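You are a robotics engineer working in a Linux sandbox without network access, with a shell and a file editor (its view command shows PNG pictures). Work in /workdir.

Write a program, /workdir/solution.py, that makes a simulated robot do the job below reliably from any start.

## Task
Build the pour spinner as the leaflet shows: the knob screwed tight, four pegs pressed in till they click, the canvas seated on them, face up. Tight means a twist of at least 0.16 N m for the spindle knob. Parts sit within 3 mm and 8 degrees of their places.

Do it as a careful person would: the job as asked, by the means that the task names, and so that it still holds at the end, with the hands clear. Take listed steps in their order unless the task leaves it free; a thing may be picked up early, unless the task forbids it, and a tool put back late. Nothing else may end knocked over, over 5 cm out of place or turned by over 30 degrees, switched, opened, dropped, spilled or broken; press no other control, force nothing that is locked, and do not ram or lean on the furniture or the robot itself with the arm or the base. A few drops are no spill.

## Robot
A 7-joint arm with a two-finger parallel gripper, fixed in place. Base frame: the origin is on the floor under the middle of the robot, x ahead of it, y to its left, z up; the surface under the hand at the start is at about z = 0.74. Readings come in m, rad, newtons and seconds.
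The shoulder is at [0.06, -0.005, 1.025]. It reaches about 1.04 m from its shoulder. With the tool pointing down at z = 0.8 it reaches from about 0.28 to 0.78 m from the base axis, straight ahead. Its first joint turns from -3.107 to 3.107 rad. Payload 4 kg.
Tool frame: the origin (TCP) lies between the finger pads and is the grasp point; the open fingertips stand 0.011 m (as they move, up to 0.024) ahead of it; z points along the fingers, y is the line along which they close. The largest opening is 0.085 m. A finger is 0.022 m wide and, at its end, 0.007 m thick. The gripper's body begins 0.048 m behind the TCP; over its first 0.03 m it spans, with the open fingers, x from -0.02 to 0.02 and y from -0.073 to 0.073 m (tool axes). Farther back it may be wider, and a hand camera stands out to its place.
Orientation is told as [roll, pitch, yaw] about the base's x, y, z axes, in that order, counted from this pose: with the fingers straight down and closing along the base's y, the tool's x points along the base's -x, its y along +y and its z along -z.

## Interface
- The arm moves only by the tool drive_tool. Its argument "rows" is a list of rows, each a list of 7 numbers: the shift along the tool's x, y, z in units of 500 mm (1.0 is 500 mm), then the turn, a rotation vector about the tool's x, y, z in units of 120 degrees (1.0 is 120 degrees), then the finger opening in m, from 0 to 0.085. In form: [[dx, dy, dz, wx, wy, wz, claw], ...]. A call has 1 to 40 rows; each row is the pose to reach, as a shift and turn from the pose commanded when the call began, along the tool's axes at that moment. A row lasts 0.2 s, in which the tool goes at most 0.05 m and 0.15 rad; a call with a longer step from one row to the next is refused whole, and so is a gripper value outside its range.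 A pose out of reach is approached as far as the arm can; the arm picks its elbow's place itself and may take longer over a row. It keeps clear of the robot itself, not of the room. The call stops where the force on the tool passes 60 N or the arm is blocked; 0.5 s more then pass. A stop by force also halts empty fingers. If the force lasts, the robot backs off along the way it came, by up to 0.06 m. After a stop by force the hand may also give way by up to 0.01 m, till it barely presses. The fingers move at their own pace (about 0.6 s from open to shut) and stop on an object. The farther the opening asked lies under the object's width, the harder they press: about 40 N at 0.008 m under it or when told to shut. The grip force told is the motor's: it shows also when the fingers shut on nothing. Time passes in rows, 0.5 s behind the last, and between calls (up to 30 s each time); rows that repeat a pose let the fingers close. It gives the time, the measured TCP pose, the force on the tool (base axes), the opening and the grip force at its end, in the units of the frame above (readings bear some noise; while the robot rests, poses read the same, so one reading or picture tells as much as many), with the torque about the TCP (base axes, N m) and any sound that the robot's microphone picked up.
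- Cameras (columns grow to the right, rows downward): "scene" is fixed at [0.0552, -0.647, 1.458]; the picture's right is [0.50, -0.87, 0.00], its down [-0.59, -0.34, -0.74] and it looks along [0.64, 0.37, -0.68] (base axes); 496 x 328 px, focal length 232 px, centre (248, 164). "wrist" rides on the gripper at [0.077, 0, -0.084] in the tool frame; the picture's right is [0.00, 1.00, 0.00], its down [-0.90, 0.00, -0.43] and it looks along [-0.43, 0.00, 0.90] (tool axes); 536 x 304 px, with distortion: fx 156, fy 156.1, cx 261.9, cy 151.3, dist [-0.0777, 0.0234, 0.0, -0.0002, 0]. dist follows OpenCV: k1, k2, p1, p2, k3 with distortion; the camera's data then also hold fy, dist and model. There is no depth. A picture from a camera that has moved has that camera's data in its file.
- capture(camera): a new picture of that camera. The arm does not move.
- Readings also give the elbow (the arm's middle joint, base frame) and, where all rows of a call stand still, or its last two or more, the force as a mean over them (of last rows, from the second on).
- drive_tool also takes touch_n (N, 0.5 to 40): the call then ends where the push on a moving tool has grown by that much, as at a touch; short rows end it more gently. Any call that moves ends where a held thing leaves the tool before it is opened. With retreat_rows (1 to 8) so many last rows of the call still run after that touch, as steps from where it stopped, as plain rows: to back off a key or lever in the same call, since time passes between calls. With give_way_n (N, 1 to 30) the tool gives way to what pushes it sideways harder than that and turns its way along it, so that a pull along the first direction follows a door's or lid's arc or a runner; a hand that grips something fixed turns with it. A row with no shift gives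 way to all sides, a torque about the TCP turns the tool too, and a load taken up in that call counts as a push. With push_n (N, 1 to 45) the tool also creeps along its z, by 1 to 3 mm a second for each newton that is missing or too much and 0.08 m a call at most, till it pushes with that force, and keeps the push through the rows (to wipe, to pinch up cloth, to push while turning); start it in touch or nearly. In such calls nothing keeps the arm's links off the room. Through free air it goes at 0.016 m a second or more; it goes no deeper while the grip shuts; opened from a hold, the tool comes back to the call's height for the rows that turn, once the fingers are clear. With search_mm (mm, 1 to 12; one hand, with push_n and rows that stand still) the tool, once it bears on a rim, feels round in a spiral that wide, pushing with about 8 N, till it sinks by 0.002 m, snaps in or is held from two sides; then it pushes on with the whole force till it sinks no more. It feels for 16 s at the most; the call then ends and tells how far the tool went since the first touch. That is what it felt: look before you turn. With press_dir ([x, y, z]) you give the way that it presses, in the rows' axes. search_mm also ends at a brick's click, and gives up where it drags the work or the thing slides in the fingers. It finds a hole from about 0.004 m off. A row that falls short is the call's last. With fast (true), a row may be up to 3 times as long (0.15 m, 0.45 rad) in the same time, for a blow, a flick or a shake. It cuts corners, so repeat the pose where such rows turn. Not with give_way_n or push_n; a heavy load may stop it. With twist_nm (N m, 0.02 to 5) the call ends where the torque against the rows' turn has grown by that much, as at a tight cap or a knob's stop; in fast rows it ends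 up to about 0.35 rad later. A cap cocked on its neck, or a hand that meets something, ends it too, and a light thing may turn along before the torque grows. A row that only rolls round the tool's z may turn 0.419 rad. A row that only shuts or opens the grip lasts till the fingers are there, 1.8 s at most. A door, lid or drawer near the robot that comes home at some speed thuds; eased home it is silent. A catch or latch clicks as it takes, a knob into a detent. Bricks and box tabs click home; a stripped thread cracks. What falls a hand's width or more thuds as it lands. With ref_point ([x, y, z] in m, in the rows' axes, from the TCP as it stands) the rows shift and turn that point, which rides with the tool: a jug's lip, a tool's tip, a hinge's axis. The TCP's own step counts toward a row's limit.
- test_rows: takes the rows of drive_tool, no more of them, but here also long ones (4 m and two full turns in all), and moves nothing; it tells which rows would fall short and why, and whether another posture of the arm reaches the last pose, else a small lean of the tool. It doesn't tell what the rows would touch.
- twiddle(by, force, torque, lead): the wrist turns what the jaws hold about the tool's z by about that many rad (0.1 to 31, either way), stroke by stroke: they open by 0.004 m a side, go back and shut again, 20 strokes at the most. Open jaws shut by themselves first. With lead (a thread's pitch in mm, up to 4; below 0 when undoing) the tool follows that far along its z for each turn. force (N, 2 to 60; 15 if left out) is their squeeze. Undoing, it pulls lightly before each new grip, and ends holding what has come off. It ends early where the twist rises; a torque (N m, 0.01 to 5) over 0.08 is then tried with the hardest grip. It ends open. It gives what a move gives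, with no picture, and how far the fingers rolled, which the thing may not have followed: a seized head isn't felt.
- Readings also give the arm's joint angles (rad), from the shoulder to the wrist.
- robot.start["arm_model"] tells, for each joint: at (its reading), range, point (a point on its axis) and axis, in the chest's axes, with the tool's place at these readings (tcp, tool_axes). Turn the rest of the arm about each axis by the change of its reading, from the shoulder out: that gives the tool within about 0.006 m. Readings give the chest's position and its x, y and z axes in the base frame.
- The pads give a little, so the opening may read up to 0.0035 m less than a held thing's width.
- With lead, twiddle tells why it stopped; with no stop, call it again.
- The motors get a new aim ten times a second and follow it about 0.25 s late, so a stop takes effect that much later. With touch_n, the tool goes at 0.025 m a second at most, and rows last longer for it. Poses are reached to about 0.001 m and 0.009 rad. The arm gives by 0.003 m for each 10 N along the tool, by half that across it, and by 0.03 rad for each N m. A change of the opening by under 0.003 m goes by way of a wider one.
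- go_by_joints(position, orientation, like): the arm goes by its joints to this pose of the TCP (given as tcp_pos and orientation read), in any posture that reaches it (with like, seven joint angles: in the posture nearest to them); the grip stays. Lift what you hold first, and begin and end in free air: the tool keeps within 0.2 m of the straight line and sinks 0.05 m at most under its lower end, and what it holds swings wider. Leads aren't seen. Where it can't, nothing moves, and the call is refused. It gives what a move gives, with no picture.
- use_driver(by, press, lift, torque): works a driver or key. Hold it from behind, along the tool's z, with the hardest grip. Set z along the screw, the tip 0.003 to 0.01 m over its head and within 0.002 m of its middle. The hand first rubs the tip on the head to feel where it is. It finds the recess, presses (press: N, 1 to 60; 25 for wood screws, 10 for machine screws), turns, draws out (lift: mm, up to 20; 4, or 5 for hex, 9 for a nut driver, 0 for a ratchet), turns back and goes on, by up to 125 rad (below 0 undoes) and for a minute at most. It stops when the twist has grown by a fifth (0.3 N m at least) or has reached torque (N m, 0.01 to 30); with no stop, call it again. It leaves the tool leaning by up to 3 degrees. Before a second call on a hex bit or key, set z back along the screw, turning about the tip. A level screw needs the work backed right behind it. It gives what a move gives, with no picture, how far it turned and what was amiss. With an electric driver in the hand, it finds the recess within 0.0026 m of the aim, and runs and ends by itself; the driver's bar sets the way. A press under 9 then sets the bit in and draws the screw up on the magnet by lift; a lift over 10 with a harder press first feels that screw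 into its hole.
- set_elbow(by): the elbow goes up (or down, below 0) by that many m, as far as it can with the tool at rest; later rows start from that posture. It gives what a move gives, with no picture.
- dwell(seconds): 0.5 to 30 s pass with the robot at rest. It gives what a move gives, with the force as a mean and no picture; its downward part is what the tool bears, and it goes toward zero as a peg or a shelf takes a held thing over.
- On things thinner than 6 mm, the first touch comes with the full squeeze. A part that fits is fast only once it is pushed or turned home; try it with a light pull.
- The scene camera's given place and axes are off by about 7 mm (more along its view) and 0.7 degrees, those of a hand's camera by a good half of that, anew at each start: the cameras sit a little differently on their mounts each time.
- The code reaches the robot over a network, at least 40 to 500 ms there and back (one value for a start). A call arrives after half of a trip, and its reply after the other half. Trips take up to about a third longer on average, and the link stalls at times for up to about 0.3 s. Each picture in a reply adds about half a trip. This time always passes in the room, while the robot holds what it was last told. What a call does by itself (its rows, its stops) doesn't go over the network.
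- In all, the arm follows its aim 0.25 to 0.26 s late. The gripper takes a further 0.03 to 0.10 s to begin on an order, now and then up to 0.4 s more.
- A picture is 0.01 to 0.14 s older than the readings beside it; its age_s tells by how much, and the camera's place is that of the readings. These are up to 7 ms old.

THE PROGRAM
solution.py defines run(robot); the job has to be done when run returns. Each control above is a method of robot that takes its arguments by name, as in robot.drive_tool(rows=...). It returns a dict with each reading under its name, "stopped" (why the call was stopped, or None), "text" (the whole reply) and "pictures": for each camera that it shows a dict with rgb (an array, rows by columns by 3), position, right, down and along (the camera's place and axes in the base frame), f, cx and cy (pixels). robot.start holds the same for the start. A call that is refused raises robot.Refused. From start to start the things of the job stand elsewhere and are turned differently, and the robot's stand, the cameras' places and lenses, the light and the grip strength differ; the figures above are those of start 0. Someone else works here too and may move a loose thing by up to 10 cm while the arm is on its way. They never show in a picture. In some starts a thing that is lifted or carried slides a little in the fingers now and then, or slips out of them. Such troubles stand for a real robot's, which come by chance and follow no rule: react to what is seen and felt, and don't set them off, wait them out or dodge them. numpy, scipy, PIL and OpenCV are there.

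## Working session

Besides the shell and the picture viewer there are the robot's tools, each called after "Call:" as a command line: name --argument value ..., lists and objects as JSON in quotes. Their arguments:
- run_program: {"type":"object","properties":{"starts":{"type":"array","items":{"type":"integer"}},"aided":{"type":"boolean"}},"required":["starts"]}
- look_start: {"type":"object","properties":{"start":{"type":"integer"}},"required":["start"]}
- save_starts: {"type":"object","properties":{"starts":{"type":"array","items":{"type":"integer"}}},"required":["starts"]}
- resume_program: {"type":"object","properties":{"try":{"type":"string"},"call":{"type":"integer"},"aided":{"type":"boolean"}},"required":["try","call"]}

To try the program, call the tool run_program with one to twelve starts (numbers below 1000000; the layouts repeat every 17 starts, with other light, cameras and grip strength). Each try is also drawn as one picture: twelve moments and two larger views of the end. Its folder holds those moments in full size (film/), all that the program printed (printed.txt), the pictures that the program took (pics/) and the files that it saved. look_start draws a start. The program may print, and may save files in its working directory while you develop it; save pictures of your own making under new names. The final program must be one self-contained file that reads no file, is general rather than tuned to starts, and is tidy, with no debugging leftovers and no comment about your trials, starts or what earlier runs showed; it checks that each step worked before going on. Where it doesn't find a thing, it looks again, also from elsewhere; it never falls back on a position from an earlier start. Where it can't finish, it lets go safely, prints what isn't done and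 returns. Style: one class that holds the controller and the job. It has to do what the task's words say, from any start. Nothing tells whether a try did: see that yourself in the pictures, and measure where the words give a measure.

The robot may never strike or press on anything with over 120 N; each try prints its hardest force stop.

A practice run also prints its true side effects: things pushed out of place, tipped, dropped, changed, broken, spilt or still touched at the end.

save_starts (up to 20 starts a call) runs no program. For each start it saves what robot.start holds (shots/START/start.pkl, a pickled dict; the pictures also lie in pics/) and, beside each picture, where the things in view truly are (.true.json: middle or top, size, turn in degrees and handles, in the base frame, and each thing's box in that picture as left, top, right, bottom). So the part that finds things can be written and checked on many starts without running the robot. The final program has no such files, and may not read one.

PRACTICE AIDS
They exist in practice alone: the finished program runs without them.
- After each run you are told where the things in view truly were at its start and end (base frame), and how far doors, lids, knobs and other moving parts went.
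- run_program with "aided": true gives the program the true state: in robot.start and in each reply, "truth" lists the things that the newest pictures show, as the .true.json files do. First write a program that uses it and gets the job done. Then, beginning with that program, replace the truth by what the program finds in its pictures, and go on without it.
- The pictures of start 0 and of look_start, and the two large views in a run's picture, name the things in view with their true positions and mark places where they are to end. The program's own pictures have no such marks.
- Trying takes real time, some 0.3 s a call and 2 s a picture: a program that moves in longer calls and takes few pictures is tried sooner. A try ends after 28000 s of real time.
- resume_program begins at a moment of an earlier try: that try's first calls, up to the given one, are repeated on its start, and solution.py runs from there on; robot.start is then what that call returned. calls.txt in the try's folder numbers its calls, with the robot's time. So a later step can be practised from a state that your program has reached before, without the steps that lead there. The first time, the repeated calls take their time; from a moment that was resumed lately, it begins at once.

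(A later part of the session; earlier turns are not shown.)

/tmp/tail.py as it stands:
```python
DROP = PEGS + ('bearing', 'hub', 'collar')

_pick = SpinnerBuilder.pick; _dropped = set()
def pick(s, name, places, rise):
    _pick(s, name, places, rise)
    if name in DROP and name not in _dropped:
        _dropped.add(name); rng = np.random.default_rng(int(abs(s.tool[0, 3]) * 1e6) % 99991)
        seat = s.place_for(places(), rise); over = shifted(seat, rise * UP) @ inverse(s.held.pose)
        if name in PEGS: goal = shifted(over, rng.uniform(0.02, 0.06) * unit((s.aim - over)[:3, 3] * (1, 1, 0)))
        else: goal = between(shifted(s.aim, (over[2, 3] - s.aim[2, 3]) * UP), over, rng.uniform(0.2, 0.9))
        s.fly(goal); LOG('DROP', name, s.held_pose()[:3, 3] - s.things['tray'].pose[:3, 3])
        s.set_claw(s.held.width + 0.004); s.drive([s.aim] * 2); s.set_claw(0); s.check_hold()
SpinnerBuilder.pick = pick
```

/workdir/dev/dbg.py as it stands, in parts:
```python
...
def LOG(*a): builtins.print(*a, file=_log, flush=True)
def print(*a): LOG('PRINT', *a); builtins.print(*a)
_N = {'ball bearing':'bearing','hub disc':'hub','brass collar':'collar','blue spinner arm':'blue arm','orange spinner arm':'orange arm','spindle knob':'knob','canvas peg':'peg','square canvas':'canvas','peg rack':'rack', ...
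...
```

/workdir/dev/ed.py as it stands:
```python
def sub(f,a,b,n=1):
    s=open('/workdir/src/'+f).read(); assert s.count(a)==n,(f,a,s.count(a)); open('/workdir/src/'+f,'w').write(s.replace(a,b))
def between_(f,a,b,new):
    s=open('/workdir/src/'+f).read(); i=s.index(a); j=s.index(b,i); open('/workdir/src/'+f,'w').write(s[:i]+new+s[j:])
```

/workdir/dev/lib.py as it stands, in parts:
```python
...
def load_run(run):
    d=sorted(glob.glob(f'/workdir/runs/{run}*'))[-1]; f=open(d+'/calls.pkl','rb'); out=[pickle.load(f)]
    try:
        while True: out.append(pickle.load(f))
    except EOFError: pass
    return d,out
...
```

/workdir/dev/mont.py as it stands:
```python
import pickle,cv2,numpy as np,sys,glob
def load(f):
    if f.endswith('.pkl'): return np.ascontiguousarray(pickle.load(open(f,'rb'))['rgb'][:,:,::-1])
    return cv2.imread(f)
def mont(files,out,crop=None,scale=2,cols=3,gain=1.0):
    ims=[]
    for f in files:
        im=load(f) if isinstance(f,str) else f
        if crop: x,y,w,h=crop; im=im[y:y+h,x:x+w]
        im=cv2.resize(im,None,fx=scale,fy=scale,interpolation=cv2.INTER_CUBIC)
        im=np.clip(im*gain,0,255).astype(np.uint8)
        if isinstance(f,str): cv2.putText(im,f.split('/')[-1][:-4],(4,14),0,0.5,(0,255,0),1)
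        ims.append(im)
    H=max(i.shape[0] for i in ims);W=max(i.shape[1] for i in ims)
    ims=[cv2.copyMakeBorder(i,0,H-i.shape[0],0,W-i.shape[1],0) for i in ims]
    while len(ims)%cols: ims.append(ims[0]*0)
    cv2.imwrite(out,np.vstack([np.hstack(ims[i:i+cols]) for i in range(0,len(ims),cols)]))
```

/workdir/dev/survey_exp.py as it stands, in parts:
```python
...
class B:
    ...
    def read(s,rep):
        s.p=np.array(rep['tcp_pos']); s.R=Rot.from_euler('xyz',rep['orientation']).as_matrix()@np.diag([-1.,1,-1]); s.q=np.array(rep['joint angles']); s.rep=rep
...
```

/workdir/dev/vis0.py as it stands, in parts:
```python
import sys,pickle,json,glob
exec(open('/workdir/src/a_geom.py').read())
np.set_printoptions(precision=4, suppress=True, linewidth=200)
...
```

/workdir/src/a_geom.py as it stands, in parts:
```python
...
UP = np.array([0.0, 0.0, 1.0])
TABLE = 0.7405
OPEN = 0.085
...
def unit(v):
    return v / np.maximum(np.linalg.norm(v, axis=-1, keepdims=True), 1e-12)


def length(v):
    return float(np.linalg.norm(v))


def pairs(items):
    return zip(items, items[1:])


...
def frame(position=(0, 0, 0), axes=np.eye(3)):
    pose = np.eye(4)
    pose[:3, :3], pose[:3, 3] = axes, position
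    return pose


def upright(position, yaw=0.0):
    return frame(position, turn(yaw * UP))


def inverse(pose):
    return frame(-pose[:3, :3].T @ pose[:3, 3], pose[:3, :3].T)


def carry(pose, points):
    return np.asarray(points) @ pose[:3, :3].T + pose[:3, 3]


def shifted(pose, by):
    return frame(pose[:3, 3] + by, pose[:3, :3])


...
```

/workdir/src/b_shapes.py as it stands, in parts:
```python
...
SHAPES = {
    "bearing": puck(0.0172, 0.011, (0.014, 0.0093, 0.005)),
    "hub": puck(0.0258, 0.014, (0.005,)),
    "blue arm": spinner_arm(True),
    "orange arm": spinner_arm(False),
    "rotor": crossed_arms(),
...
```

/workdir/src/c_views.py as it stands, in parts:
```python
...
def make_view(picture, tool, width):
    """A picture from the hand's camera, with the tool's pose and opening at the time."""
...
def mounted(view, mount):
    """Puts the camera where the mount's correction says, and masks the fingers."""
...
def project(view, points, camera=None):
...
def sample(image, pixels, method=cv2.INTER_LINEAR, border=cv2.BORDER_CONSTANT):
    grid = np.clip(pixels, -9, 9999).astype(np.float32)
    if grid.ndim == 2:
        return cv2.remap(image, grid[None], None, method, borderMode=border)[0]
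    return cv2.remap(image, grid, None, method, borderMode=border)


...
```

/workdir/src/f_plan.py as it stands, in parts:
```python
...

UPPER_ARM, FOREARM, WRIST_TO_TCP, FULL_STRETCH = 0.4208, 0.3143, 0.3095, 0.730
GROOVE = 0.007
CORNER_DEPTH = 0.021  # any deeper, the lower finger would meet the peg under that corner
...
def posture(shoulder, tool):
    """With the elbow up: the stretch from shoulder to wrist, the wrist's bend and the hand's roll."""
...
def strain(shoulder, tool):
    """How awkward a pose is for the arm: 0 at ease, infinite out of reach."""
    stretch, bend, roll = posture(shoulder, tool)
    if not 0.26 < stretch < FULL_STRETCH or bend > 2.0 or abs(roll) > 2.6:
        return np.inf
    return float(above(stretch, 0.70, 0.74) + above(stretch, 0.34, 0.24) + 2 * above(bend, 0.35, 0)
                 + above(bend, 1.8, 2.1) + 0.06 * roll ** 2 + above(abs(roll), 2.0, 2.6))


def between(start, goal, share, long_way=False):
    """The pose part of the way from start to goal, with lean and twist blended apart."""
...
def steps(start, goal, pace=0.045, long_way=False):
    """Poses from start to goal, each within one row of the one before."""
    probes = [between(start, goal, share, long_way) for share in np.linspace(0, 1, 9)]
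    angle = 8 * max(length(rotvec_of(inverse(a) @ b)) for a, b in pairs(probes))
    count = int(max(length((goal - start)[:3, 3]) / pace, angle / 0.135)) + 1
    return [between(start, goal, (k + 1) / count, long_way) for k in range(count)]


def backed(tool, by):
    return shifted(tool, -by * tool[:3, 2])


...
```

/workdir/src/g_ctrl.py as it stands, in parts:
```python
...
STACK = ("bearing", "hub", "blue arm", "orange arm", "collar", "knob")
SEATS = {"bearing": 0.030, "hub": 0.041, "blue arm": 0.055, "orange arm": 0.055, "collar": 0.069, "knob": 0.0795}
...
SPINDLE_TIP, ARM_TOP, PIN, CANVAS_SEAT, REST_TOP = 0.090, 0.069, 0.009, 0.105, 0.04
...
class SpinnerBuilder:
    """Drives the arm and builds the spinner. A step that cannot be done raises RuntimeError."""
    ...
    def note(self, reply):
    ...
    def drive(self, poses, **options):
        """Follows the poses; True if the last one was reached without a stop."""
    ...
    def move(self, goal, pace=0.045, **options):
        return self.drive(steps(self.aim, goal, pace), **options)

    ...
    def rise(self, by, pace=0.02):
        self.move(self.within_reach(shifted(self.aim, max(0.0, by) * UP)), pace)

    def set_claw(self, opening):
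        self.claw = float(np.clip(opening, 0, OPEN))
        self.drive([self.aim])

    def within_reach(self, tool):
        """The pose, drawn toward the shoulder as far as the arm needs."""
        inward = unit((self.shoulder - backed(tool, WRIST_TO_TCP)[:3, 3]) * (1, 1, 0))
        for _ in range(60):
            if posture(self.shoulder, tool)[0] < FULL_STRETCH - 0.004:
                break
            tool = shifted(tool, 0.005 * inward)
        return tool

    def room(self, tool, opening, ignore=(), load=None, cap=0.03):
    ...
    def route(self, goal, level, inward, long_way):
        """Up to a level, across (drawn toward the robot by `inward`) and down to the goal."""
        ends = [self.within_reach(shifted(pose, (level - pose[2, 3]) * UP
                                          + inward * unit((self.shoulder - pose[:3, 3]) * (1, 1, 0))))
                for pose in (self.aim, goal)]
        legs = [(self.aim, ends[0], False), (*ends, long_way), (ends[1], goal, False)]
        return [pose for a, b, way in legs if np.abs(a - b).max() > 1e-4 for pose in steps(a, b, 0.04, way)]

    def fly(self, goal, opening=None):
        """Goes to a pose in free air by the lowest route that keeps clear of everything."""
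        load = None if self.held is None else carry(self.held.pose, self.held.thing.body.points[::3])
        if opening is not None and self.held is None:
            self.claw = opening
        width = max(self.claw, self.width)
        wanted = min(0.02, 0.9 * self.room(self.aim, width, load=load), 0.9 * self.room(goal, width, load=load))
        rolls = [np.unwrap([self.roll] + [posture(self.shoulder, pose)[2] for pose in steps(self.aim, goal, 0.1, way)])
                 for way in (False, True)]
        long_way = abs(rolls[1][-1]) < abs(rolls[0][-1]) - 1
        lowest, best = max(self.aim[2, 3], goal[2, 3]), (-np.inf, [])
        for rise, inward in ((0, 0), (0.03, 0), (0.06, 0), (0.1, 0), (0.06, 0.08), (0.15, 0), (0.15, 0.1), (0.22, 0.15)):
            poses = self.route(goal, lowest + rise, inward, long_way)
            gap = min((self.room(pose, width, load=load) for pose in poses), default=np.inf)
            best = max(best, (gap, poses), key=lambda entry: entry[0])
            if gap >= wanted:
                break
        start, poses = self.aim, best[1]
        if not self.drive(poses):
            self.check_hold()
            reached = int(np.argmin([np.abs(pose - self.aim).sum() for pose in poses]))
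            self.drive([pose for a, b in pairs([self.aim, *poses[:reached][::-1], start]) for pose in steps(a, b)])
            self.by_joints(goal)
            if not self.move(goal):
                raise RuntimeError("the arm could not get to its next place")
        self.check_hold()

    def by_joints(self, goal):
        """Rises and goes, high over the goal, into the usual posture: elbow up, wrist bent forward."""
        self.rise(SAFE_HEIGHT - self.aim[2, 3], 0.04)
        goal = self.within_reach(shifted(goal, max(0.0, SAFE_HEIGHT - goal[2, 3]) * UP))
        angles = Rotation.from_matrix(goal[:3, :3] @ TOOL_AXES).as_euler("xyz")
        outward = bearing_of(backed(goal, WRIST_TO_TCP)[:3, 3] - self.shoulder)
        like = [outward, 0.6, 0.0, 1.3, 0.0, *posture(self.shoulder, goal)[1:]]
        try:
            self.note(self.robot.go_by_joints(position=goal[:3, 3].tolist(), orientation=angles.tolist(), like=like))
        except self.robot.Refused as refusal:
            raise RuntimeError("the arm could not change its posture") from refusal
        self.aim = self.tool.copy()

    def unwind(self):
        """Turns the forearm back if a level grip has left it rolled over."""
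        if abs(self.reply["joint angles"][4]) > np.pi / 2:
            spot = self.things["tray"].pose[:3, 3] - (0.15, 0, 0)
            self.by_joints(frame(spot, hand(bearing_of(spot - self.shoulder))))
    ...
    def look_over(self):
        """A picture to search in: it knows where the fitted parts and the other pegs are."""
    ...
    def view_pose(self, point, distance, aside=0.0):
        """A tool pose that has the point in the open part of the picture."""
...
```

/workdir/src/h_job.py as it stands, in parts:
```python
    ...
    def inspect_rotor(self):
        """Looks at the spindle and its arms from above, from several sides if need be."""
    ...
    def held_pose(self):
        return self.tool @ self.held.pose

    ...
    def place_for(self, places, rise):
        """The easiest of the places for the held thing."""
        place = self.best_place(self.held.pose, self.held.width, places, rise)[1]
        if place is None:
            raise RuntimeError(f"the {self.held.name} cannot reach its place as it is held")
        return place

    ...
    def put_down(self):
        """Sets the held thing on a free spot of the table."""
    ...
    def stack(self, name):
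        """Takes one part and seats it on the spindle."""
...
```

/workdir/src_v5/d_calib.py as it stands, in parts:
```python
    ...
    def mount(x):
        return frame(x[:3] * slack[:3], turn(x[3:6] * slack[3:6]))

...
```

```bash
cd /workdir; for s in 121 125 131 133; do echo "--- $s"; dev/S $s 150 | grep -v -e spindle -e 'rotor ' | awk '/DROP/{l=NR} {a[NR]=$0} END{for(i=l;i<l+9;i++)print a[i]}'; done; cat > /tmp/t.py <<'E'
exec(open('/workdir/dev/lib.py').read())
ims=[]
for run,nm in (('029_start121','ball bearing'),('029_start125','hub disc'),('029_start131','brass collar'),('029_start133','brass collar')):
    d,calls=load_run(run); best=[]
    for f in sorted(glob.glob(d+'/v*.pkl'))[-14:]:
        st=pickle.load(open(f,'rb'))
        t=[t for t in st['truth'] if t['name']==nm]
        if not t: continue
        view=mounted(make_view(calls[st['call']][2]['pictures']['wrist'],st['tool'],st['width']),st['mount'])
        c=np.array(t[0]['centre']); u=project(view,c[None])[0]
        if sample(view.clear,u[None])[0]>0.9: best.append((length(view.eye-c),u,view,t[0]))
    best.sort(key=lambda e:e[0]); print(run,best and (best[0][3]['centre'],best[0][3]['tilt']))
    for _,u,view,t in best[:3]:
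        ims.append(cv2.resize(cv2.getRectSubPix(view.rgb[:,:,::-1].astype(np.uint8),(70,70),tuple(u.tolist())),None,fx=4,fy=4,interpolation=cv2.INTER_CUBIC))
mont(ims,'v/a.png',scale=1,cols=3)
E
python3 /tmp/t.py
```

```text
--- 121
DROP bearing [-0.0158 0.2095 0.1043]
PRINT the bearing slipped out of the fingers; trying again
== stack bearing #36
== search bearing #36
 spot bearing [] 
 spot bearing [] 
 spot bearing [] [3s]
PRINT the bearing is nowhere to be seen; trying again
== stack bearing #64
--- 125
DROP hub [0.0235 0.1077 0.1052]
PRINT the hub slipped out of the fingers; trying again
== stack hub #80
== search hub #80
 spot hub [(([ 0.694, -0.216, 0.752]), (0.64), 0.0)] 
 grip hub NONE 
== make_room hub #84
== search hub #84
 spot hub [(([ 0.694, -0.217, 0.752]), (0.61), 0.0)] 
--- 131
DROP collar [-0.021 0.0565 0.1028]
PRINT the collar slipped out of the fingers; trying again
== stack collar #154
== search collar #154
 spot collar [] 
 spot collar [] 
 spot collar [] [5s]
PRINT the collar is nowhere to be seen; trying again
== stack collar #182
--- 133
DROP collar [0.0157 0.0457 0.1052]
PRINT the collar slipped out of the fingers; trying again
== stack collar #161
== search collar #161
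 spot collar [(([ 0.639, -0.269, 0.752]), (0.67), 0.0)] 
 grip collar NONE 
== make_room collar #165
== search collar #177
 spot collar [(([ 0.639, -0.269, 0.752]), (0.79), 0.0)] 
029_start121 ([0.655, -0.112, 0.759], 0)
029_start125 ([0.665, -0.331, 0.806], 90)
029_start131 ([0.597, -0.237, 0.762], 90)
029_start133 ([0.639, -0.269, 0.755], 180)
```

View /workdir/v/a.png

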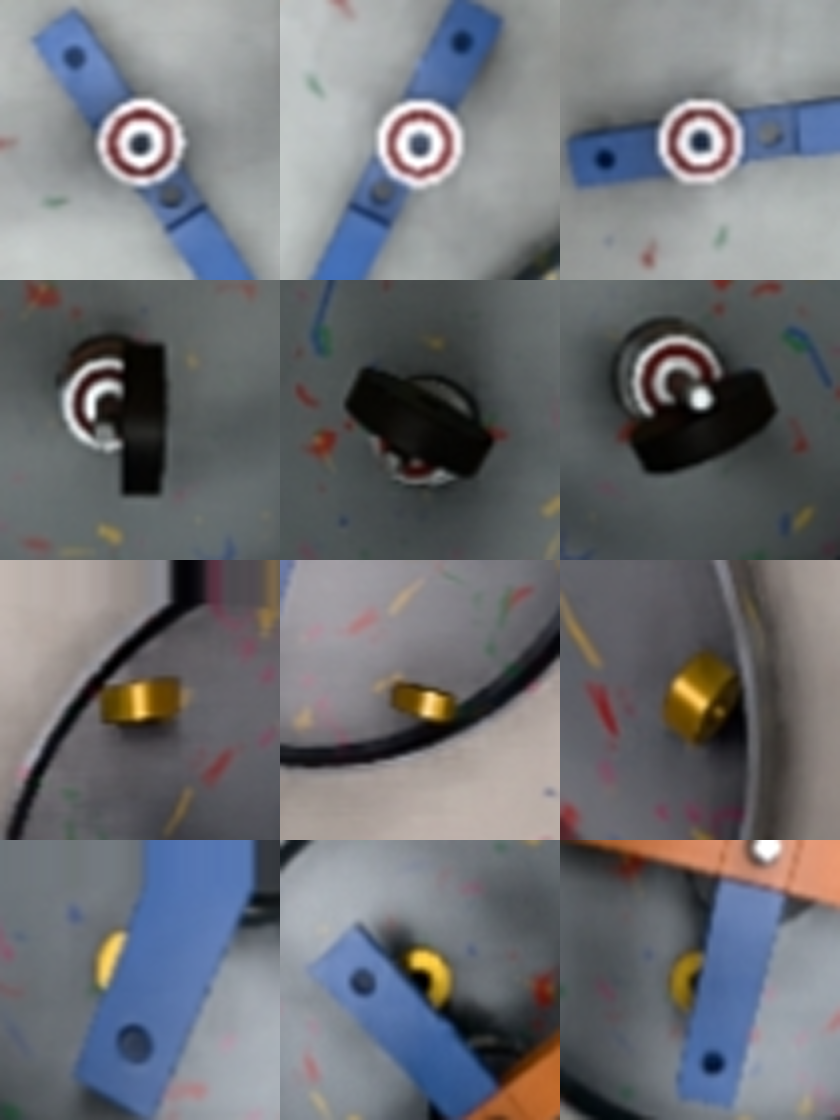

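```bash
cd /workdir; for s in 125 133; do echo "--- $s"; dev/S $s 150 | grep -v -e spindle | awk '/DROP/{l=NR} {a[NR]=$0} END{for(i=l+5;i<l+48;i++)print a[i]}'; done; dev/L 129 all | awk '/lay_canvas canvas #476/{p=1} p{print; n++} n>12{exit}' | cut -c1-200
```

```text
--- 125
 grip hub NONE 
== make_room hub #84
== search hub #84
 spot hub [(([ 0.694, -0.217, 0.752]), (0.61), 0.0)] 
 grip hub direct True cost 0.00 lean 0 open 0.070
 confirm False sup 0.34/212 hub true [0.694, -0.216, 0.769] err [ -0.2 -0.7 -11. ] tilt 0.0/31 
== search hub #90
 spot hub [(([ 0.694, -0.217, 0.752]), (0.58), 0.0)] 
 grip hub direct True cost 0.00 lean 0 open 0.070
 confirm True sup 0.38/208 hub true [0.694, -0.216, 0.769] err [ -0.3 -0.4 -11. ] tilt 0.0/31 
 grasp True w 0.0511 
 in hand sup 0.20/246 [-0.1 0. 22.2] hub true [0.675, -0.32, 0.864] err [ -1.3 0.9 -11.1] tilt 0.1/30 
 touch True z 0.0637 
PRINT the hub slipped out of the fingers; trying again
== stack hub #110
== search hub #110
 spot hub [] 
 spot hub [] 
 spot hub [] [4s]
PRINT the hub is nowhere to be seen; trying again
== stack hub #138
== search hub #138
 spot hub [] 
 spot hub [] 
 spot hub [] [4s]
PRINT the hub is nowhere to be seen; trying again
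== stack hub #166
== search hub #166
 spot hub [] 
 spot hub [] 
 spot hub [] [4s]
PRINT Stopped: the hub is nowhere to be seen
PRINT Not fitted: hub, blue arm, orange arm, collar, knob, peg 1, peg 2, peg 3, peg 4, canvas
END ['bearing'] cpu 91.432727299









--- 133
 rotor True sup 0.74/789 yaw -90.0 blue arm true [0.621, -0.32, 0.802] err [-0.1 -0.2 -0.1] tilt 1.1/0 yawerr -1.0 
 spot collar [(([ 0.639, -0.269, 0.752]), (0.67), 0.0)] 
 grip collar NONE 
== make_room collar #165
 rotor True sup 0.72/945 yaw -90.1 blue arm true [0.621, -0.32, 0.802] err [-0.1 0.2 -0.2] tilt 1.4/0 yawerr -1.1 
== turn_rotor #167
 rotor True sup 0.60/928 yaw -69.5 blue arm true [0.62, -0.32, 0.802] err [ 0.1 0.8 -0. ] tilt 2.4/0 yawerr 0.5 
== search collar #177
 rotor True sup 0.66/788 yaw -69.8 blue arm true [0.62, -0.32, 0.802] err [0.2 0.8 0. ] tilt 1.7/0 yawerr 0.2 
 rotor True sup 0.65/791 yaw -69.2 blue arm true [0.62, -0.32, 0.802] err [ 0.7 0.4 -0.1] tilt 1.8/0 yawerr 0.8 
 spot collar [(([ 0.639, -0.269, 0.752]), (0.79), 0.0)] 
 grip collar NONE 
== make_room collar #181
 rotor True sup 0.61/933 yaw -69.3 blue arm true [0.62, -0.32, 0.802] err [-0.1 0.8 0.2] tilt 1.5/0 yawerr 0.7 
== search collar #183
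 rotor True sup 0.67/796 yaw -69.9 blue arm true [0.62, -0.32, 0.802] err [-0.1 0.8 -0.1] tilt 1.3/0 yawerr 0.1 
 rotor True sup 0.68/793 yaw -69.5 blue arm true [0.62, -0.32, 0.802] err [ 0.7 0.8 -0.4] tilt 1.8/0 yawerr 0.5 
 spot collar [(([ 0.639, -0.269, 0.752]), (0.75), 0.0)] 
 grip collar NONE 
== make_room collar #187
 rotor True sup 0.63/929 yaw -69.5 blue arm true [0.62, -0.32, 0.802] err [-0.3 0.7 -0. ] tilt 1.0/0 yawerr 0.5 
== search collar #189
 rotor True sup 0.68/797 yaw -69.9 blue arm true [0.62, -0.32, 0.802] err [-0.2 0.8 -0.3] tilt 1.3/0 yawerr 0.1 
 rotor True sup 0.66/791 yaw -69.6 blue arm true [0.62, -0.32, 0.802] err [ 0.3 0.9 -0.5] tilt 1.6/0 yawerr 0.4 
 spot collar [(([ 0.639, -0.269, 0.752]), (0.71), 0.0)] 
 grip collar NONE 
== make_room collar #193
 rotor True sup 0.61/930 yaw -69.4 blue arm true [0.62, -0.32, 0.802] err [-0.6 0.8 -0.1] tilt 1.1/0 yawerr 0.6 
== search collar #195
 rotor True sup 0.68/794 yaw -70.0 blue arm true [0.62, -0.32, 0.802] err [-0.4 1. -0.4] tilt 1.3/0 yawerr 0.0 
 rotor True sup 0.68/789 yaw -69.6 blue arm true [0.62, -0.32, 0.802] err [ 0.3 0.9 -0.6] tilt 1.6/0 yawerr 0.4 
 spot collar [(([ 0.639, -0.269, 0.752]), (0.68), 0.0)] 
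 grip collar NONE 
== make_room collar #199
 rotor True sup 0.62/926 yaw -69.4 blue arm true [0.62, -0.32, 0.802] err [-0.4 0.9 -0.3] tilt 1.2/0 yawerr 0.6 
== search collar #201
 rotor True sup 0.67/791 yaw -69.9 blue arm true [0.62, -0.32, 0.802] err [-0.2 0.9 -0.6] tilt 1.4/0 yawerr 0.1 
 rotor True sup 0.64/791 yaw -69.7 blue arm true [0.62, -0.32, 0.802] err [ 0.3 0.8 -0.7] tilt 1.4/0 yawerr 0.3 
 spot collar [(([ 0.639, -0.269, 0.752]), (0.61), 0.0)] 
 grip collar NONE 
== make_room collar #205
 rotor True sup 0.62/928 yaw -69.3 blue arm true [0.62, -0.32, 0.802] err [-0.3 0.8 -0.3] tilt 1.0/0 yawerr 0.7 
== search collar #207
== lay_canvas canvas #476
    #477 drive 15  [0.4882, -0.3151, 1.0256] F [-0.3, 0.3, -0.9] [0.04, 0.1, -0.05] w 0.0117 t 1152.2  {'out of reach, approached as far as the arm can': 'row 3 (row 3: joint 4 at its end (1 is at the
    #478 drive 2  [0.4656, -0.3923, 1.0251] F [-0.1, 0.1, -0.6] [0.03, 0.05, 0.05] w 0.0117 t 1153.8  
== by_joints  #478
    #479 drive 1  [0.4661, -0.3925, 1.0252] F [-0.5, 0.1, -0.7] [0.07, 0.1, -0.01] w 0.0117 t 1154.8  
    #480 go_by 0 {'position': [0.5749222469728619, 0.03314728765326827, 1.0205000000000002], 'orientation': [1.5713695643917056, 0.0026079198382178426, -2.722085825029369], 'like': [0.6816851452374888
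    #481 drive 4  [0.5765, 0.0331, 0.8825] F [-0.1, -0.4, 0.1] [0.1, 0.05, 0.0] w 0.0117 t 1172.5  
    #482 drive 2  [0.5751, 0.0336, 0.8678] F [0.1, 0.2, -1.2] [0.06, 0.02, 0.03] w 0.0117 t 1173.9  
    #483 drive 1  [0.5752, 0.0337, 0.8681] F [0.1, 0.1, -0.6] [0.08, 0.05, 0.0] w 0.0117 t 1175.0  
    #484 drive 1  [0.5744, 0.033, 0.8678] F [0.4, -0.8, -0.8] [0.07, 0.06, 0.02] w 0.0117 t 1176.1  
    #485 drive 8 {'touch_n': 2.5} [0.5741, 0.0337, 0.8531] F [0.7, 0.7, -0.8] [-0.01, -0.05, 0.0] w 0.0117 t 1178.5  
  touch False z 0.1046 
    #486 drive 1  [0.5741, 0.0337, 0.853] F [-0.1, 0.3, 0.5] [0.0, 0.01, 0.03] w 0.0315 t 1179.8  
```

```bash
cd /workdir; for d in runs/*; do if [ -f $d/log.txt ]; then n=$(grep -c DROP $d/log.txt); s=$(grep -h "slipped out" $d/log.txt | sed 's/PRINT the //; s/ slipped.*//' | tr '\n' ','); e=$(grep -c -e "lay_canvas canvas" $d/log.txt); b=$(grep -c "stack bearing" $d/log.txt); echo "${d#runs/} b$b c$e D$n $s"; fi; done | awk '{printf "%s | ", $0} NR%4==0{print ""}' | cut -c1-260
```

```text
005_start0 b0 c0 D0  | 006_start1 b0 c0 D0  | 007_start0 b0 c0 D0  | 008_start0 b0 c0 D0  | 
009_start0 b0 c0 D0  | 010_start0 b0 c0 D0  | 011_start0 b0 c0 D0  | 012_start7 b0 c0 D0  | 
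015_start111 b1 c0 D0  | 016_start111 b0 c0 D0  | 017_start120 b2 c5 D0 bearing, | 017_start121 b1 c0 D0  | 
017_start126 b1 c1 D0  | 017_start128 b1 c1 D0  | 018_start128 b0 c0 D0  | 019_start128 b0 c0 D0  | 
020_start128 b0 c0 D0  | 021_start128 b0 c0 D0  | 022_start128 b0 c0 D0  | 023_start128 b0 c0 D0  | 
024_start128 b0 c0 D0  | 025_start128 b0 c0 D0  | 026_start128 b0 c0 D0  | 027_start119 b1 c1 D0  | 
027_start122 b1 c1 D0  | 027_start123 b1 c1 D0  | 027_start124 b1 c1 D0  | 027_start125 b1 c1 D0  | 
027_start127 b1 c1 D0  | 027_start129 b1 c0 D0 peg 2,peg 2, | 027_start130 b1 c1 D0  | 027_start131 b1 c0 D0 blue arm,peg 4, | 
027_start132 b1 c1 D0 peg 4, | 027_start133 b1 c1 D0  | 027_start135 b1 c1 D0  | 028_start103 b1 c1 D4 peg 1,peg 2,peg 3,peg 4, | 
028_start105 b1 c1 D4 peg 1,peg 2,peg 3,peg 4, | 028_start109 b1 c1 D4 peg 1,peg 2,peg 3,peg 4,peg 4, | 028_start110 b1 c0 D4 peg 1,peg 2,peg 3,peg 4,peg 1, | 028_start112 b1 c1 D4 peg 1,peg 2,peg 3,peg 4, | 
028_start114 b4 c0 D4 bearing,bearing,peg 1,peg 2,peg 3,peg 4,peg 1,peg 3,peg 1,peg 3,peg 3, | 028_start116 b1 c0 D4 peg 1,peg 2,peg 3,peg 4, | 028_start134 b1 c0 D4 peg 1,peg 2,peg 3,peg 4, | 029_start119 b2 c0 D7 bearing,hub,collar,peg 1,peg 2,peg 3,peg 4, |
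029_start121 b5 c0 D1 bearing, | 029_start123 b2 c5 D7 bearing,hub,collar,peg 1,peg 2,peg 3,peg 4, | 029_start125 b2 c0 D2 bearing,hub,hub, | 029_start127 b2 c0 D7 bearing,hub,collar,peg 1,peg 2,peg 3,peg 4, | 
029_start129 b2 c4 D7 bearing,hub,collar,peg 1,peg 2,peg 3,peg 4,peg 4, | 029_start131 b2 c0 D3 bearing,hub,collar, | 029_start133 b2 c0 D2 bearing,hub,collar, | 
```

```bash
cd /workdir; for r in 017_start120 027_start129 027_start131 027_start132 028_start109 028_start110 028_start114 029_start129; do echo "-- $r"; grep -B3 "slipped out" runs/$r/log.txt | grep -e 'left the tool' | cut -c1-150; done; grep -h -A1 "left the tool" runs/*/log.txt | grep -c PRINT; grep -l "left the tool" runs/*/log.txt | wc -l; ls runs | head -30 | tr '\n' ' '
```

```text
-- 017_start120
    #33 drive 9  [0.4756, -0.1474, 0.8219] F [1.1, 0.1, 2.4]  w 0.0002 t 70.8 stopped in row 2: the held thing left the tool; the commanded pose is  
-- 027_start129
    #177 drive 2 {'push_n': 15, 'search_mm': 3, 'press_dir': [-0.7483216749498446, 0.0023273948129655104, 0.6633319335247202]} [0.6093, -0.0036, 0.874
-- 027_start131
-- 027_start132
    #285 drive 15  [0.5374, -0.0142, 0.8372] F [-0.8, 0.3, 0.2]  w 0.0 t 720.7 stopped in row 4: the held thing left the tool; the commanded pose is  
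-- 028_start109
-- 028_start110
-- 028_start114
    #46 drive 11  [0.6691, -0.3192, 0.8749] F [-0.7, -0.1, 0.2]  w 0.0001 t 97.1 stopped in row 11: the held thing left the tool; the commanded pose i
    #677 drive 12  [0.6106, -0.2593, 0.8942] F [-0.3, 0.0, 0.0]  w 0.0002 t 1577.9 stopped in row 12: the held thing left the tool; the commanded pose
    #753 drive 3  [0.6951, -0.2442, 0.8257] F [-0.4, -0.4, -0.6]  w 0.0001 t 1744.6 stopped in row 3: the held thing left the tool; the commanded pose
-- 029_start129
    #415 drive 3  [0.5543, -0.0987, 0.8926] F [-0.9, 0.7, 0.0]  w 0.0 t 1037.8 stopped in row 3: the held thing left the tool; the commanded pose is  
8
7
002_start0 003_start0 004_start0 004_start2 005_start0 006_start1 007_start0 008_start0 009_start0 010_start0 011_start0 012_start7 013_start102 013_start103 013_start104 013_start105 013_start106 013_start107 013_start108 013_start109 013_start110 014_start102 014_start103 014_start106 014_start108 014_start111 014_start112 014_start113 014_start114 014_start115 
```

```bash
cd /workdir; cat dev/res; cat dev/mk; cp -r src src_v6; cp solution.py /tmp/sol_029.py; python3 - <<'E'
exec(open('/workdir/dev/ed.py').read())
sub('src/a_geom.py','''def inverse(pose):
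    return frame(-pose[:3, :3].T @ pose[:3, 3], pose[:3, :3].T)
''','''def inverse(pose):
    return np.linalg.inv(pose)
''')
E
grep -n -A1 "def inverse" src/a_geom.py; python3 - <<'E'
exec(open('/workdir/dev/lib.py').read())
d,calls=load_run('027_start130')
for i in range(222,242): print(i,calls[i][0],len(calls[i][1].get('rows',())),calls[i][2].get('tcp_pos'))
seq=[(c[0],c[1]) for c in calls[230:242] if c[0]!='capture']
open('/workdir/solution.py','w').write('SEQ='+repr(seq)+'''
def show(k,r): print(k,r['time_s'],r['tcp_pos'],r['orientation'],r['joint angles'],r['elbow'],r['stopped'])
def run(robot):
    show('start',robot.start)
    r=robot.set_elbow(by=0.3); show('elbow',r); print(r['text'])
    for k,kw in SEQ: show(k,getattr(robot,k)(**kw))
''')
E
```

```text
#!/usr/bin/env python
"""res RUN V [code-file] : builds solution.py that goes on from the state at that look"""
import sys,pickle,subprocess,numpy as np,glob
run,v=sys.argv[1],int(sys.argv[2])
d=pickle.load(open(glob.glob(f'/workdir/runs/{run}*/v{v:03d}.pkl')[0],'rb'))
L=lambda a: np.round(a,6).tolist()
st=dict(things={k:L(p) for k,p in d['things'].items()},held=d['held'] and (d['held'][0],L(d['held'][1])),grey=L(d['grey']),mount=L(d['mount']),done=d['done'],width=d['width'],tool=L(d['tool']))
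code=open(sys.argv[3]).read() if len(sys.argv)>3 else 'def go(b): b.assemble()\n'
open('/tmp/tail.py','w').write(f'''
ST={st!r}
def thing_of(k,p):
    p=np.array(p); u,_,vt=np.linalg.svd(p[:3,:3]); p[:3,:3]=u@vt
    kind=k.split()[0] if k.startswith(('peg','bottle')) else k
    t=Record(body=slab(0.33,0.44,0.15) if k=='leaflet' else SHAPES[kind],pose=p,floor=TABLE+0.04*(k=='canvas'))
    if kind in LOOKS: t.look=LOOKS['lying peg' if kind=='peg' and tilt_of(p)>1 else kind]
    return t
{code}
def run(robot):
    r=Rec(robot); r.start=dict(robot.start); r.start.setdefault('arm_model',dict(point=[[0.06,-0.005,0],[0,0,0]]))
    b=SpinnerBuilder(r); b.shoulder=np.array([0.06,-0.005,1.025])
    b.things={{k:thing_of(k,p) for k,p in ST['things'].items()}}; b.mount=np.array(ST['mount']); b.grey=np.array(ST['grey']); b.done=list(ST['done']); b.claw=ST['width']
    if ST['held']: b.held=Record(name=ST['held'][0],thing=thing_of(ST['held'][0],np.eye(4)),pose=np.array(ST['held'][1]),width=ST['width']); b.claw=0.0
    try: go(b)
    except Exception: LOG(traceback.format_exc()); raise
    LOG('END',b.done)
''')
subprocess.run(['/workdir/dev/mk','/tmp/tail.py']); print('call',d['call'])
#!/bin/bash
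# mk [clean] : builds solution.py
cd /workdir; cat src/[a-y]_*.py > solution.py; [ "$1" = clean ] || cat dev/dbg.py $1 >> solution.py; python -m py_compile solution.py; wc -l solution.py
60:def inverse(pose):
61-    return frame(-pose[:3, :3].T @ pose[:3, 3], pose[:3, :3].T)
222 capture 0 None
223 drive_tool 10 [0.5433, -0.5847, 0.8222]
224 drive_tool 1 [0.5515, -0.6035, 0.8088]
225 drive_tool 1 [0.5526, -0.6039, 0.8088]
226 drive_tool 13 [0.562, -0.6235, 0.7951]
227 drive_tool 4 [0.5648, -0.6096, 0.8179]
228 drive_tool 1 [0.566, -0.6096, 0.8184]
229 drive_tool 3 [0.5655, -0.6105, 0.8571]
230 drive_tool 14 [0.6164, -0.2573, 0.884]
231 drive_tool 2 [0.6162, -0.2566, 0.868]
232 drive_tool 1 [0.6176, -0.2562, 0.8683]
233 drive_tool 8 [0.6171, -0.2556, 0.8606]
234 drive_tool 1 [0.6174, -0.2557, 0.868]
235 drive_tool 1 [0.6211, -0.2566, 0.8675]
236 drive_tool 7 [0.6211, -0.2563, 0.8538]
237 capture 0 None
238 capture 0 None
239 drive_tool 1 [0.6211, -0.2563, 0.8537]
240 drive_tool 3 [0.6191, -0.2065, 0.8531]
241 drive_tool 16 [0.5964, -0.354, 0.9616]Traceback (most recent call last):
  File "<stdin>", line 2, in <module>
  File "<string>", line 2, in sub
FileNotFoundError: [Errno 2] No such file or directory: '/workdir/src/src/a_geom.py'
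```

```bash
cd /workdir; python3 - <<'E'
exec(open('/workdir/dev/ed.py').read())
sub('a_geom.py','''    return frame(-pose[:3, :3].T @ pose[:3, 3], pose[:3, :3].T)
''','''    return np.linalg.inv(pose)
''')
E
grep -n -A1 "def inverse" src/a_geom.py
```

```text
60:def inverse(pose):
61-    return np.linalg.inv(pose)
```

Call:
resume_program --try "027_start130" --call 229 --aided true

```text
start 130: the program ran to its end; ended at 452 s after 11 calls; force stops 0; side effects: none; picture: runs/030_start130/film.png
truly, at the start (base frame, m): ball bearing middle [0.492, -0.127, 0.745], turned -37.0 degrees; hub disc middle [0.616, -0.041, 0.747], turned -166.0 degrees; brass collar middle [0.487, -0.012, 0.745], turned 155.0 degrees; blue spinner arm middle [0.653, -0.176, 0.747], turned 25.0 degrees; orange spinner arm middle [0.533, 0.074, 0.747], turned 149.0 degrees; square canvas middle [0.601, -0.71, 0.788], turned -119.0 degrees; canvas peg middle [0.339, -0.487, 0.767], turned -76.0 degrees; canvas peg middle [0.405, -0.452, 0.767], turned -2.0 degrees; canvas peg middle [0.418, -0.306, 0.767], turned -122.0 degrees; canvas peg middle [0.738, -0.603, 0.767], turned -153.0 degrees; spindle knob middle [0.381, -0.249, 0.749], turned 63.0 degrees; spinner base middle [0.621, -0.37, 0.785], turned -90.0 degrees
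truly, at the end (base frame, m): hub disc middle [0.542, -0.38, 0.788], turned 126.0 degrees; brass collar middle [0.631, -0.444, 0.755], turned 87.0 degrees; blue spinner arm middle [0.277, -0.38, 0.747], turned -134.0 degrees; orange spinner arm middle [0.277, -0.38, 0.747], turned 136.0 degrees; square canvas middle [0.601, -0.71, 0.788], turned -119.0 degrees; canvas peg middle [0.339, -0.487, 0.767], turned -76.0 degrees; canvas peg middle [0.405, -0.452, 0.767], turned -2.0 degrees; canvas peg middle [0.418, -0.306, 0.767], turned -122.0 degrees; canvas peg middle [0.738, -0.603, 0.767], turned -153.0 degrees; spindle knob middle [0.381, -0.249, 0.749], turned 63.0 degrees; spinner base middle [0.542, -0.38, 0.785], turned -123.0 degrees; peg rack middle [0.606, -0.56, 0.748], turned -90.0 degrees
start 433.2 [0.5992, -0.4136, 0.8522] [1.026, -0.012, -1.269] [-1.562, 1.4, -1.211, 1.37, 0.29, 0.555, 2.852] [0.0562, -0.4139, 1.1017] None
elbow 434.6 [0.5989, -0.4138, 0.8526] [1.028, -0.01, -1.269] [-1.539, 1.339, -1.105, 1.37, 0.061, 0.545, 3.021] [0.0643, -0.4074, 1.1265] None
time_s: 434.6
tcp_pos: [0.5989, -0.4138, 0.8526]
orientation: [1.028, -0.01, -1.269]
ft_force: [-2.9, -2.8, -16.2]
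moment: [-0.42, 0.05, 0.03]
grip_width: 0.0165
gripper_force: 32.0
joint angles: [-1.539, 1.339, -1.105, 1.37, 0.061, 0.545, 3.021]
elbow: [0.0643, -0.4074, 1.1265]
out of reach, approached as far as the arm can: row 1
chest position: [-0.0, -0.0002, 1.0248]
chest axes: [[1.0, 0.0, -0.0003], [0.0, 1.0, 0.0003], [0.0003, -0.0003, 1.0]]
drive_tool 438.1 [0.2623, -0.3649, 0.9654] [1.286, -0.258, -1.438] [-2.553, 1.707, -1.752, 2.016, 0.717, 0.782, 2.758] [-0.2944, -0.2232, 0.9723] None
drive_tool 439.1 [0.2576, -0.3697, 0.9505] [1.286, -0.258, -1.438] [-2.559, 1.738, -1.733, 1.998, 0.73, 0.803, 2.789] [-0.2931, -0.2192, 0.9631] None
drive_tool 440.0 [0.2575, -0.3687, 0.9507] [1.286, -0.258, -1.438] [-2.562, 1.738, -1.733, 2.002, 0.73, 0.801, 2.789] [-0.2966, -0.217, 0.9595] None
drive_tool 442.1 [0.2542, -0.373, 0.9376] [1.286, -0.258, -1.438] [-2.566, 1.765, -1.717, 1.984, 0.742, 0.817, 2.815] [-0.2982, -0.2153, 0.9502] None
drive_tool 443.0 [0.2559, -0.371, 0.9433] [1.285, -0.26, -1.438] [-2.564, 1.752, -1.724, 1.993, 0.737, 0.81, 2.803] [-0.2943, -0.2146, 0.9538] None
drive_tool 443.8 [0.2561, -0.3676, 0.9433] [1.286, -0.258, -1.438] [-2.567, 1.752, -1.721, 2.004, 0.74, 0.805, 2.798] [-0.2952, -0.2134, 0.9527] None
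drive_tool 445.8 [0.2524, -0.3714, 0.9302] [1.286, -0.258, -1.438] [-2.574, 1.78, -1.705, 1.988, 0.75, 0.82, 2.826] [-0.294, -0.2106, 0.9423] None
drive_tool 446.7 [0.2526, -0.3713, 0.9301] [1.286, -0.258, -1.438] [-2.573, 1.78, -1.705, 1.988, 0.75, 0.82, 2.826] [-0.2983, -0.2121, 0.9452] None
drive_tool 448.1 [0.2032, -0.3753, 0.9435] [1.286, -0.258, -1.438] [-2.656, 1.784, -1.766, 1.925, 0.679, 0.972, 2.878] [-0.3079, -0.1813, 0.9409] None
drive_tool 451.9 [0.3755, -0.3641, 1.0119] [-0.082, -0.375, -2.082] [-1.136, 0.611, -0.895, 1.433, 0.812, 1.525, 1.21] [0.1567, -0.2152, 1.3742] None
```

```bash
cd /workdir; python3 - <<'E'
exec(open('/workdir/dev/ed.py').read())
sub('g_ctrl.py','''        """The pose, drawn toward the shoulder as far as the arm needs."""
        inward = unit((self.shoulder - backed(tool, WRIST_TO_TCP)[:3, 3]) * (1, 1, 0))
        for _ in range(60):
            if posture(self.shoulder, tool)[0] < FULL_STRETCH - 0.004:
                break
            tool = shifted(tool, 0.005 * inward)
        return tool
''','''        """The pose, moved toward the shoulder or away from it as far as the arm needs."""
        inward = unit((self.shoulder - backed(tool, WRIST_TO_TCP)[:3, 3]) * (1, 1, 0))
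        for _ in range(60):
            stretch = posture(self.shoulder, tool)[0]
            if LEAST_STRETCH < stretch < FULL_STRETCH - 0.004:
                break
            tool = shifted(tool, 0.005 * np.sign(stretch - 0.5) * inward)
        return tool
''')
sub('g_ctrl.py','''        legs = [(self.aim, ends[0], False), (*ends, long_way), (ends[1], goal, False)]
        return [pose for a, b, way in legs if np.abs(a - b).max() > 1e-4 for pose in steps(a, b, 0.04, way)]
''','''        return joined([self.aim, ends[0], *map(self.within_reach, steps(*ends, 0.04, long_way)), goal])
''')
sub('g_ctrl.py','''        load = None if self.held is None else carry(self.held.pose, self.held.thing.body.points[::3])
''','''        self.keep_elbow_up()
        load = None if self.held is None else carry(self.held.pose, self.held.thing.body.points[::3])
''')
sub('g_ctrl.py','''            self.drive([pose for a, b in pairs([self.aim, *poses[:reached][::-1], start]) for pose in steps(a, b)])
            self.by_joints(goal)
            if not self.move(goal):
''','''            self.drive(joined([self.aim, *poses[:reached][::-1], start]))
            if not (self.by_joints(goal) and self.move(goal)):
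''')
sub('g_ctrl.py','''into the usual posture: elbow up, wrist bent forward."""''','''into the usual posture (elbow up, wrist bent forward) if it can."""''')
sub('g_ctrl.py','''        except self.robot.Refused as refusal:
            raise RuntimeError("the arm could not change its posture") from refusal
        self.aim = self.tool.copy()

    def unwind(self):
        """Turns the forearm back if a level grip has left it rolled over."""
        if abs(self.reply["joint angles"][4]) > np.pi / 2:
''','''        except self.robot.Refused:
            return False
        self.aim = self.tool.copy()
        return True

    def keep_elbow_up(self):
        if self.reply["elbow"][2] < self.shoulder[2] + 0.02:
            self.note(self.robot.set_elbow(by=0.2))

    def unwind(self):
        """Goes back to the usual posture if the upper arm or the forearm has rolled aside."""
        if max(abs(self.reply["joint angles"][joint]) for joint in (2, 4)) > 0.6:
''')
sub('f_plan.py','''UPPER_ARM, FOREARM, WRIST_TO_TCP, FULL_STRETCH = 0.4208, 0.3143, 0.3095, 0.730
''','''UPPER_ARM, FOREARM, WRIST_TO_TCP = 0.4208, 0.3143, 0.3095
LEAST_STRETCH, FULL_STRETCH = 0.28, 0.730
''')
sub('f_plan.py','''    if not 0.26 < stretch < FULL_STRETCH or''','''    if not LEAST_STRETCH - 0.02 < stretch < FULL_STRETCH or''')
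sub('f_plan.py','''def backed(tool, by):''','''def joined(poses):
    """The steps from the first pose through all the others."""
    return [pose for a, b in pairs(poses) if np.abs(a - b).max() > 1e-4 for pose in steps(a, b)]


def backed(tool, by):''')
E
cat > dev/drops.py <<'E'

def go_drop(s, name, places, rise, rng, full=False):
    s.unwind()
    s.pick(name, places, rise)
    seat = s.place_for(places(), rise); over = shifted(seat, rise * UP) @ inverse(s.held.pose)
    low = s.aim; start = shifted(s.aim, (over[2, 3] - s.aim[2, 3]) * UP); tray = s.things['tray'].pose[:3, 3]
    if full:
        s.fly(over); s.move(shifted(over, -0.02 * UP)); s.move(over); LOG('CARRIED')
        goal = low if rng.random() < 0.25 else between(start, over, rng.uniform(0.0, 0.9))
    else:
        shares = np.linspace(0, 1, 60); size = s.held.thing.body.size
        r = np.array([length((between(start, over, k) @ s.held.pose)[:2, 3] - tray[:2]) for k in shares])
        ok = (abs(r - 0.128) < 0.9 * size) | (r < (0.1 if 'blue arm' in s.done else 0.02 + size)) & (r > 0.012)
        goal = between(start, over, rng.choice(shares[ok]))
    s.fly(goal); held = s.held; at = s.held_pose()[:3, 3]
    s.set_claw(held.width + (0.05 if name == 'canvas' else 0.004))
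    if name == 'canvas': s.move(backed(s.aim, 0.06))
    s.drive([s.aim] * 3); s.held = None
    LOG('DROP', name, at - tray, 'v', s.robot.pics + 1)
    s.rise(0.06); s.unwind()
    for aside in (0.0, 1.8, -1.8):
        s.fly(s.view_pose(np.array([*at[:2], TABLE]), 0.2, aside), OPEN); s.look_over()
    LOG('LANDED', name, [(t['centre'], t['yaw'], t['tilt']) for t in s.robot.truth if _N.get(t['name']) == name.rstrip(' 1234')])

def assemble(s):
    rng = np.random.default_rng(int(abs(s.mount[0, 3]) * 1e8) % 99991)
    for name in STACK:
        if MODE == 'built' and name in STACK[:4]:
            s.unwind(); s.stack(name); s.done.append(name); continue
        try: go_drop(s, name, partial(s.seats, 'blue arm' if name == 'orange arm' else name), SPINDLE_TIP - SEATS[name] + 0.015, rng)
        except RuntimeError as e:
            LOG('SKIP', name, e)
            if s.held: s.put_down()
    if MODE == 'built': s.unwind(); s.inspect_rotor()
    else:
        s.unwind(); s.fly(s.view_pose(s.things["tray"].pose[:3, 3] + ARM_TOP * UP, 0.12), OPEN)
        s.things['blue arm'] = Record(body=SHAPES['blue arm'], pose=upright(s.things['tray'].pose[:3, 3] + 0.055 * UP, np.pi / 2 + rng.uniform(-0.5, 0.5)))
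    LOG(f'== lay_canvas canvas #{s.robot.n}')
    go_drop(s, 'canvas', s.canvas_seats, 0.03, rng, True)
SpinnerBuilder.assemble = assemble
E
(echo "MODE = 'loose'"; cat dev/drops.py) > /tmp/tail.py; dev/mk /tmp/tail.py
```

```text
1853 solution.py
```

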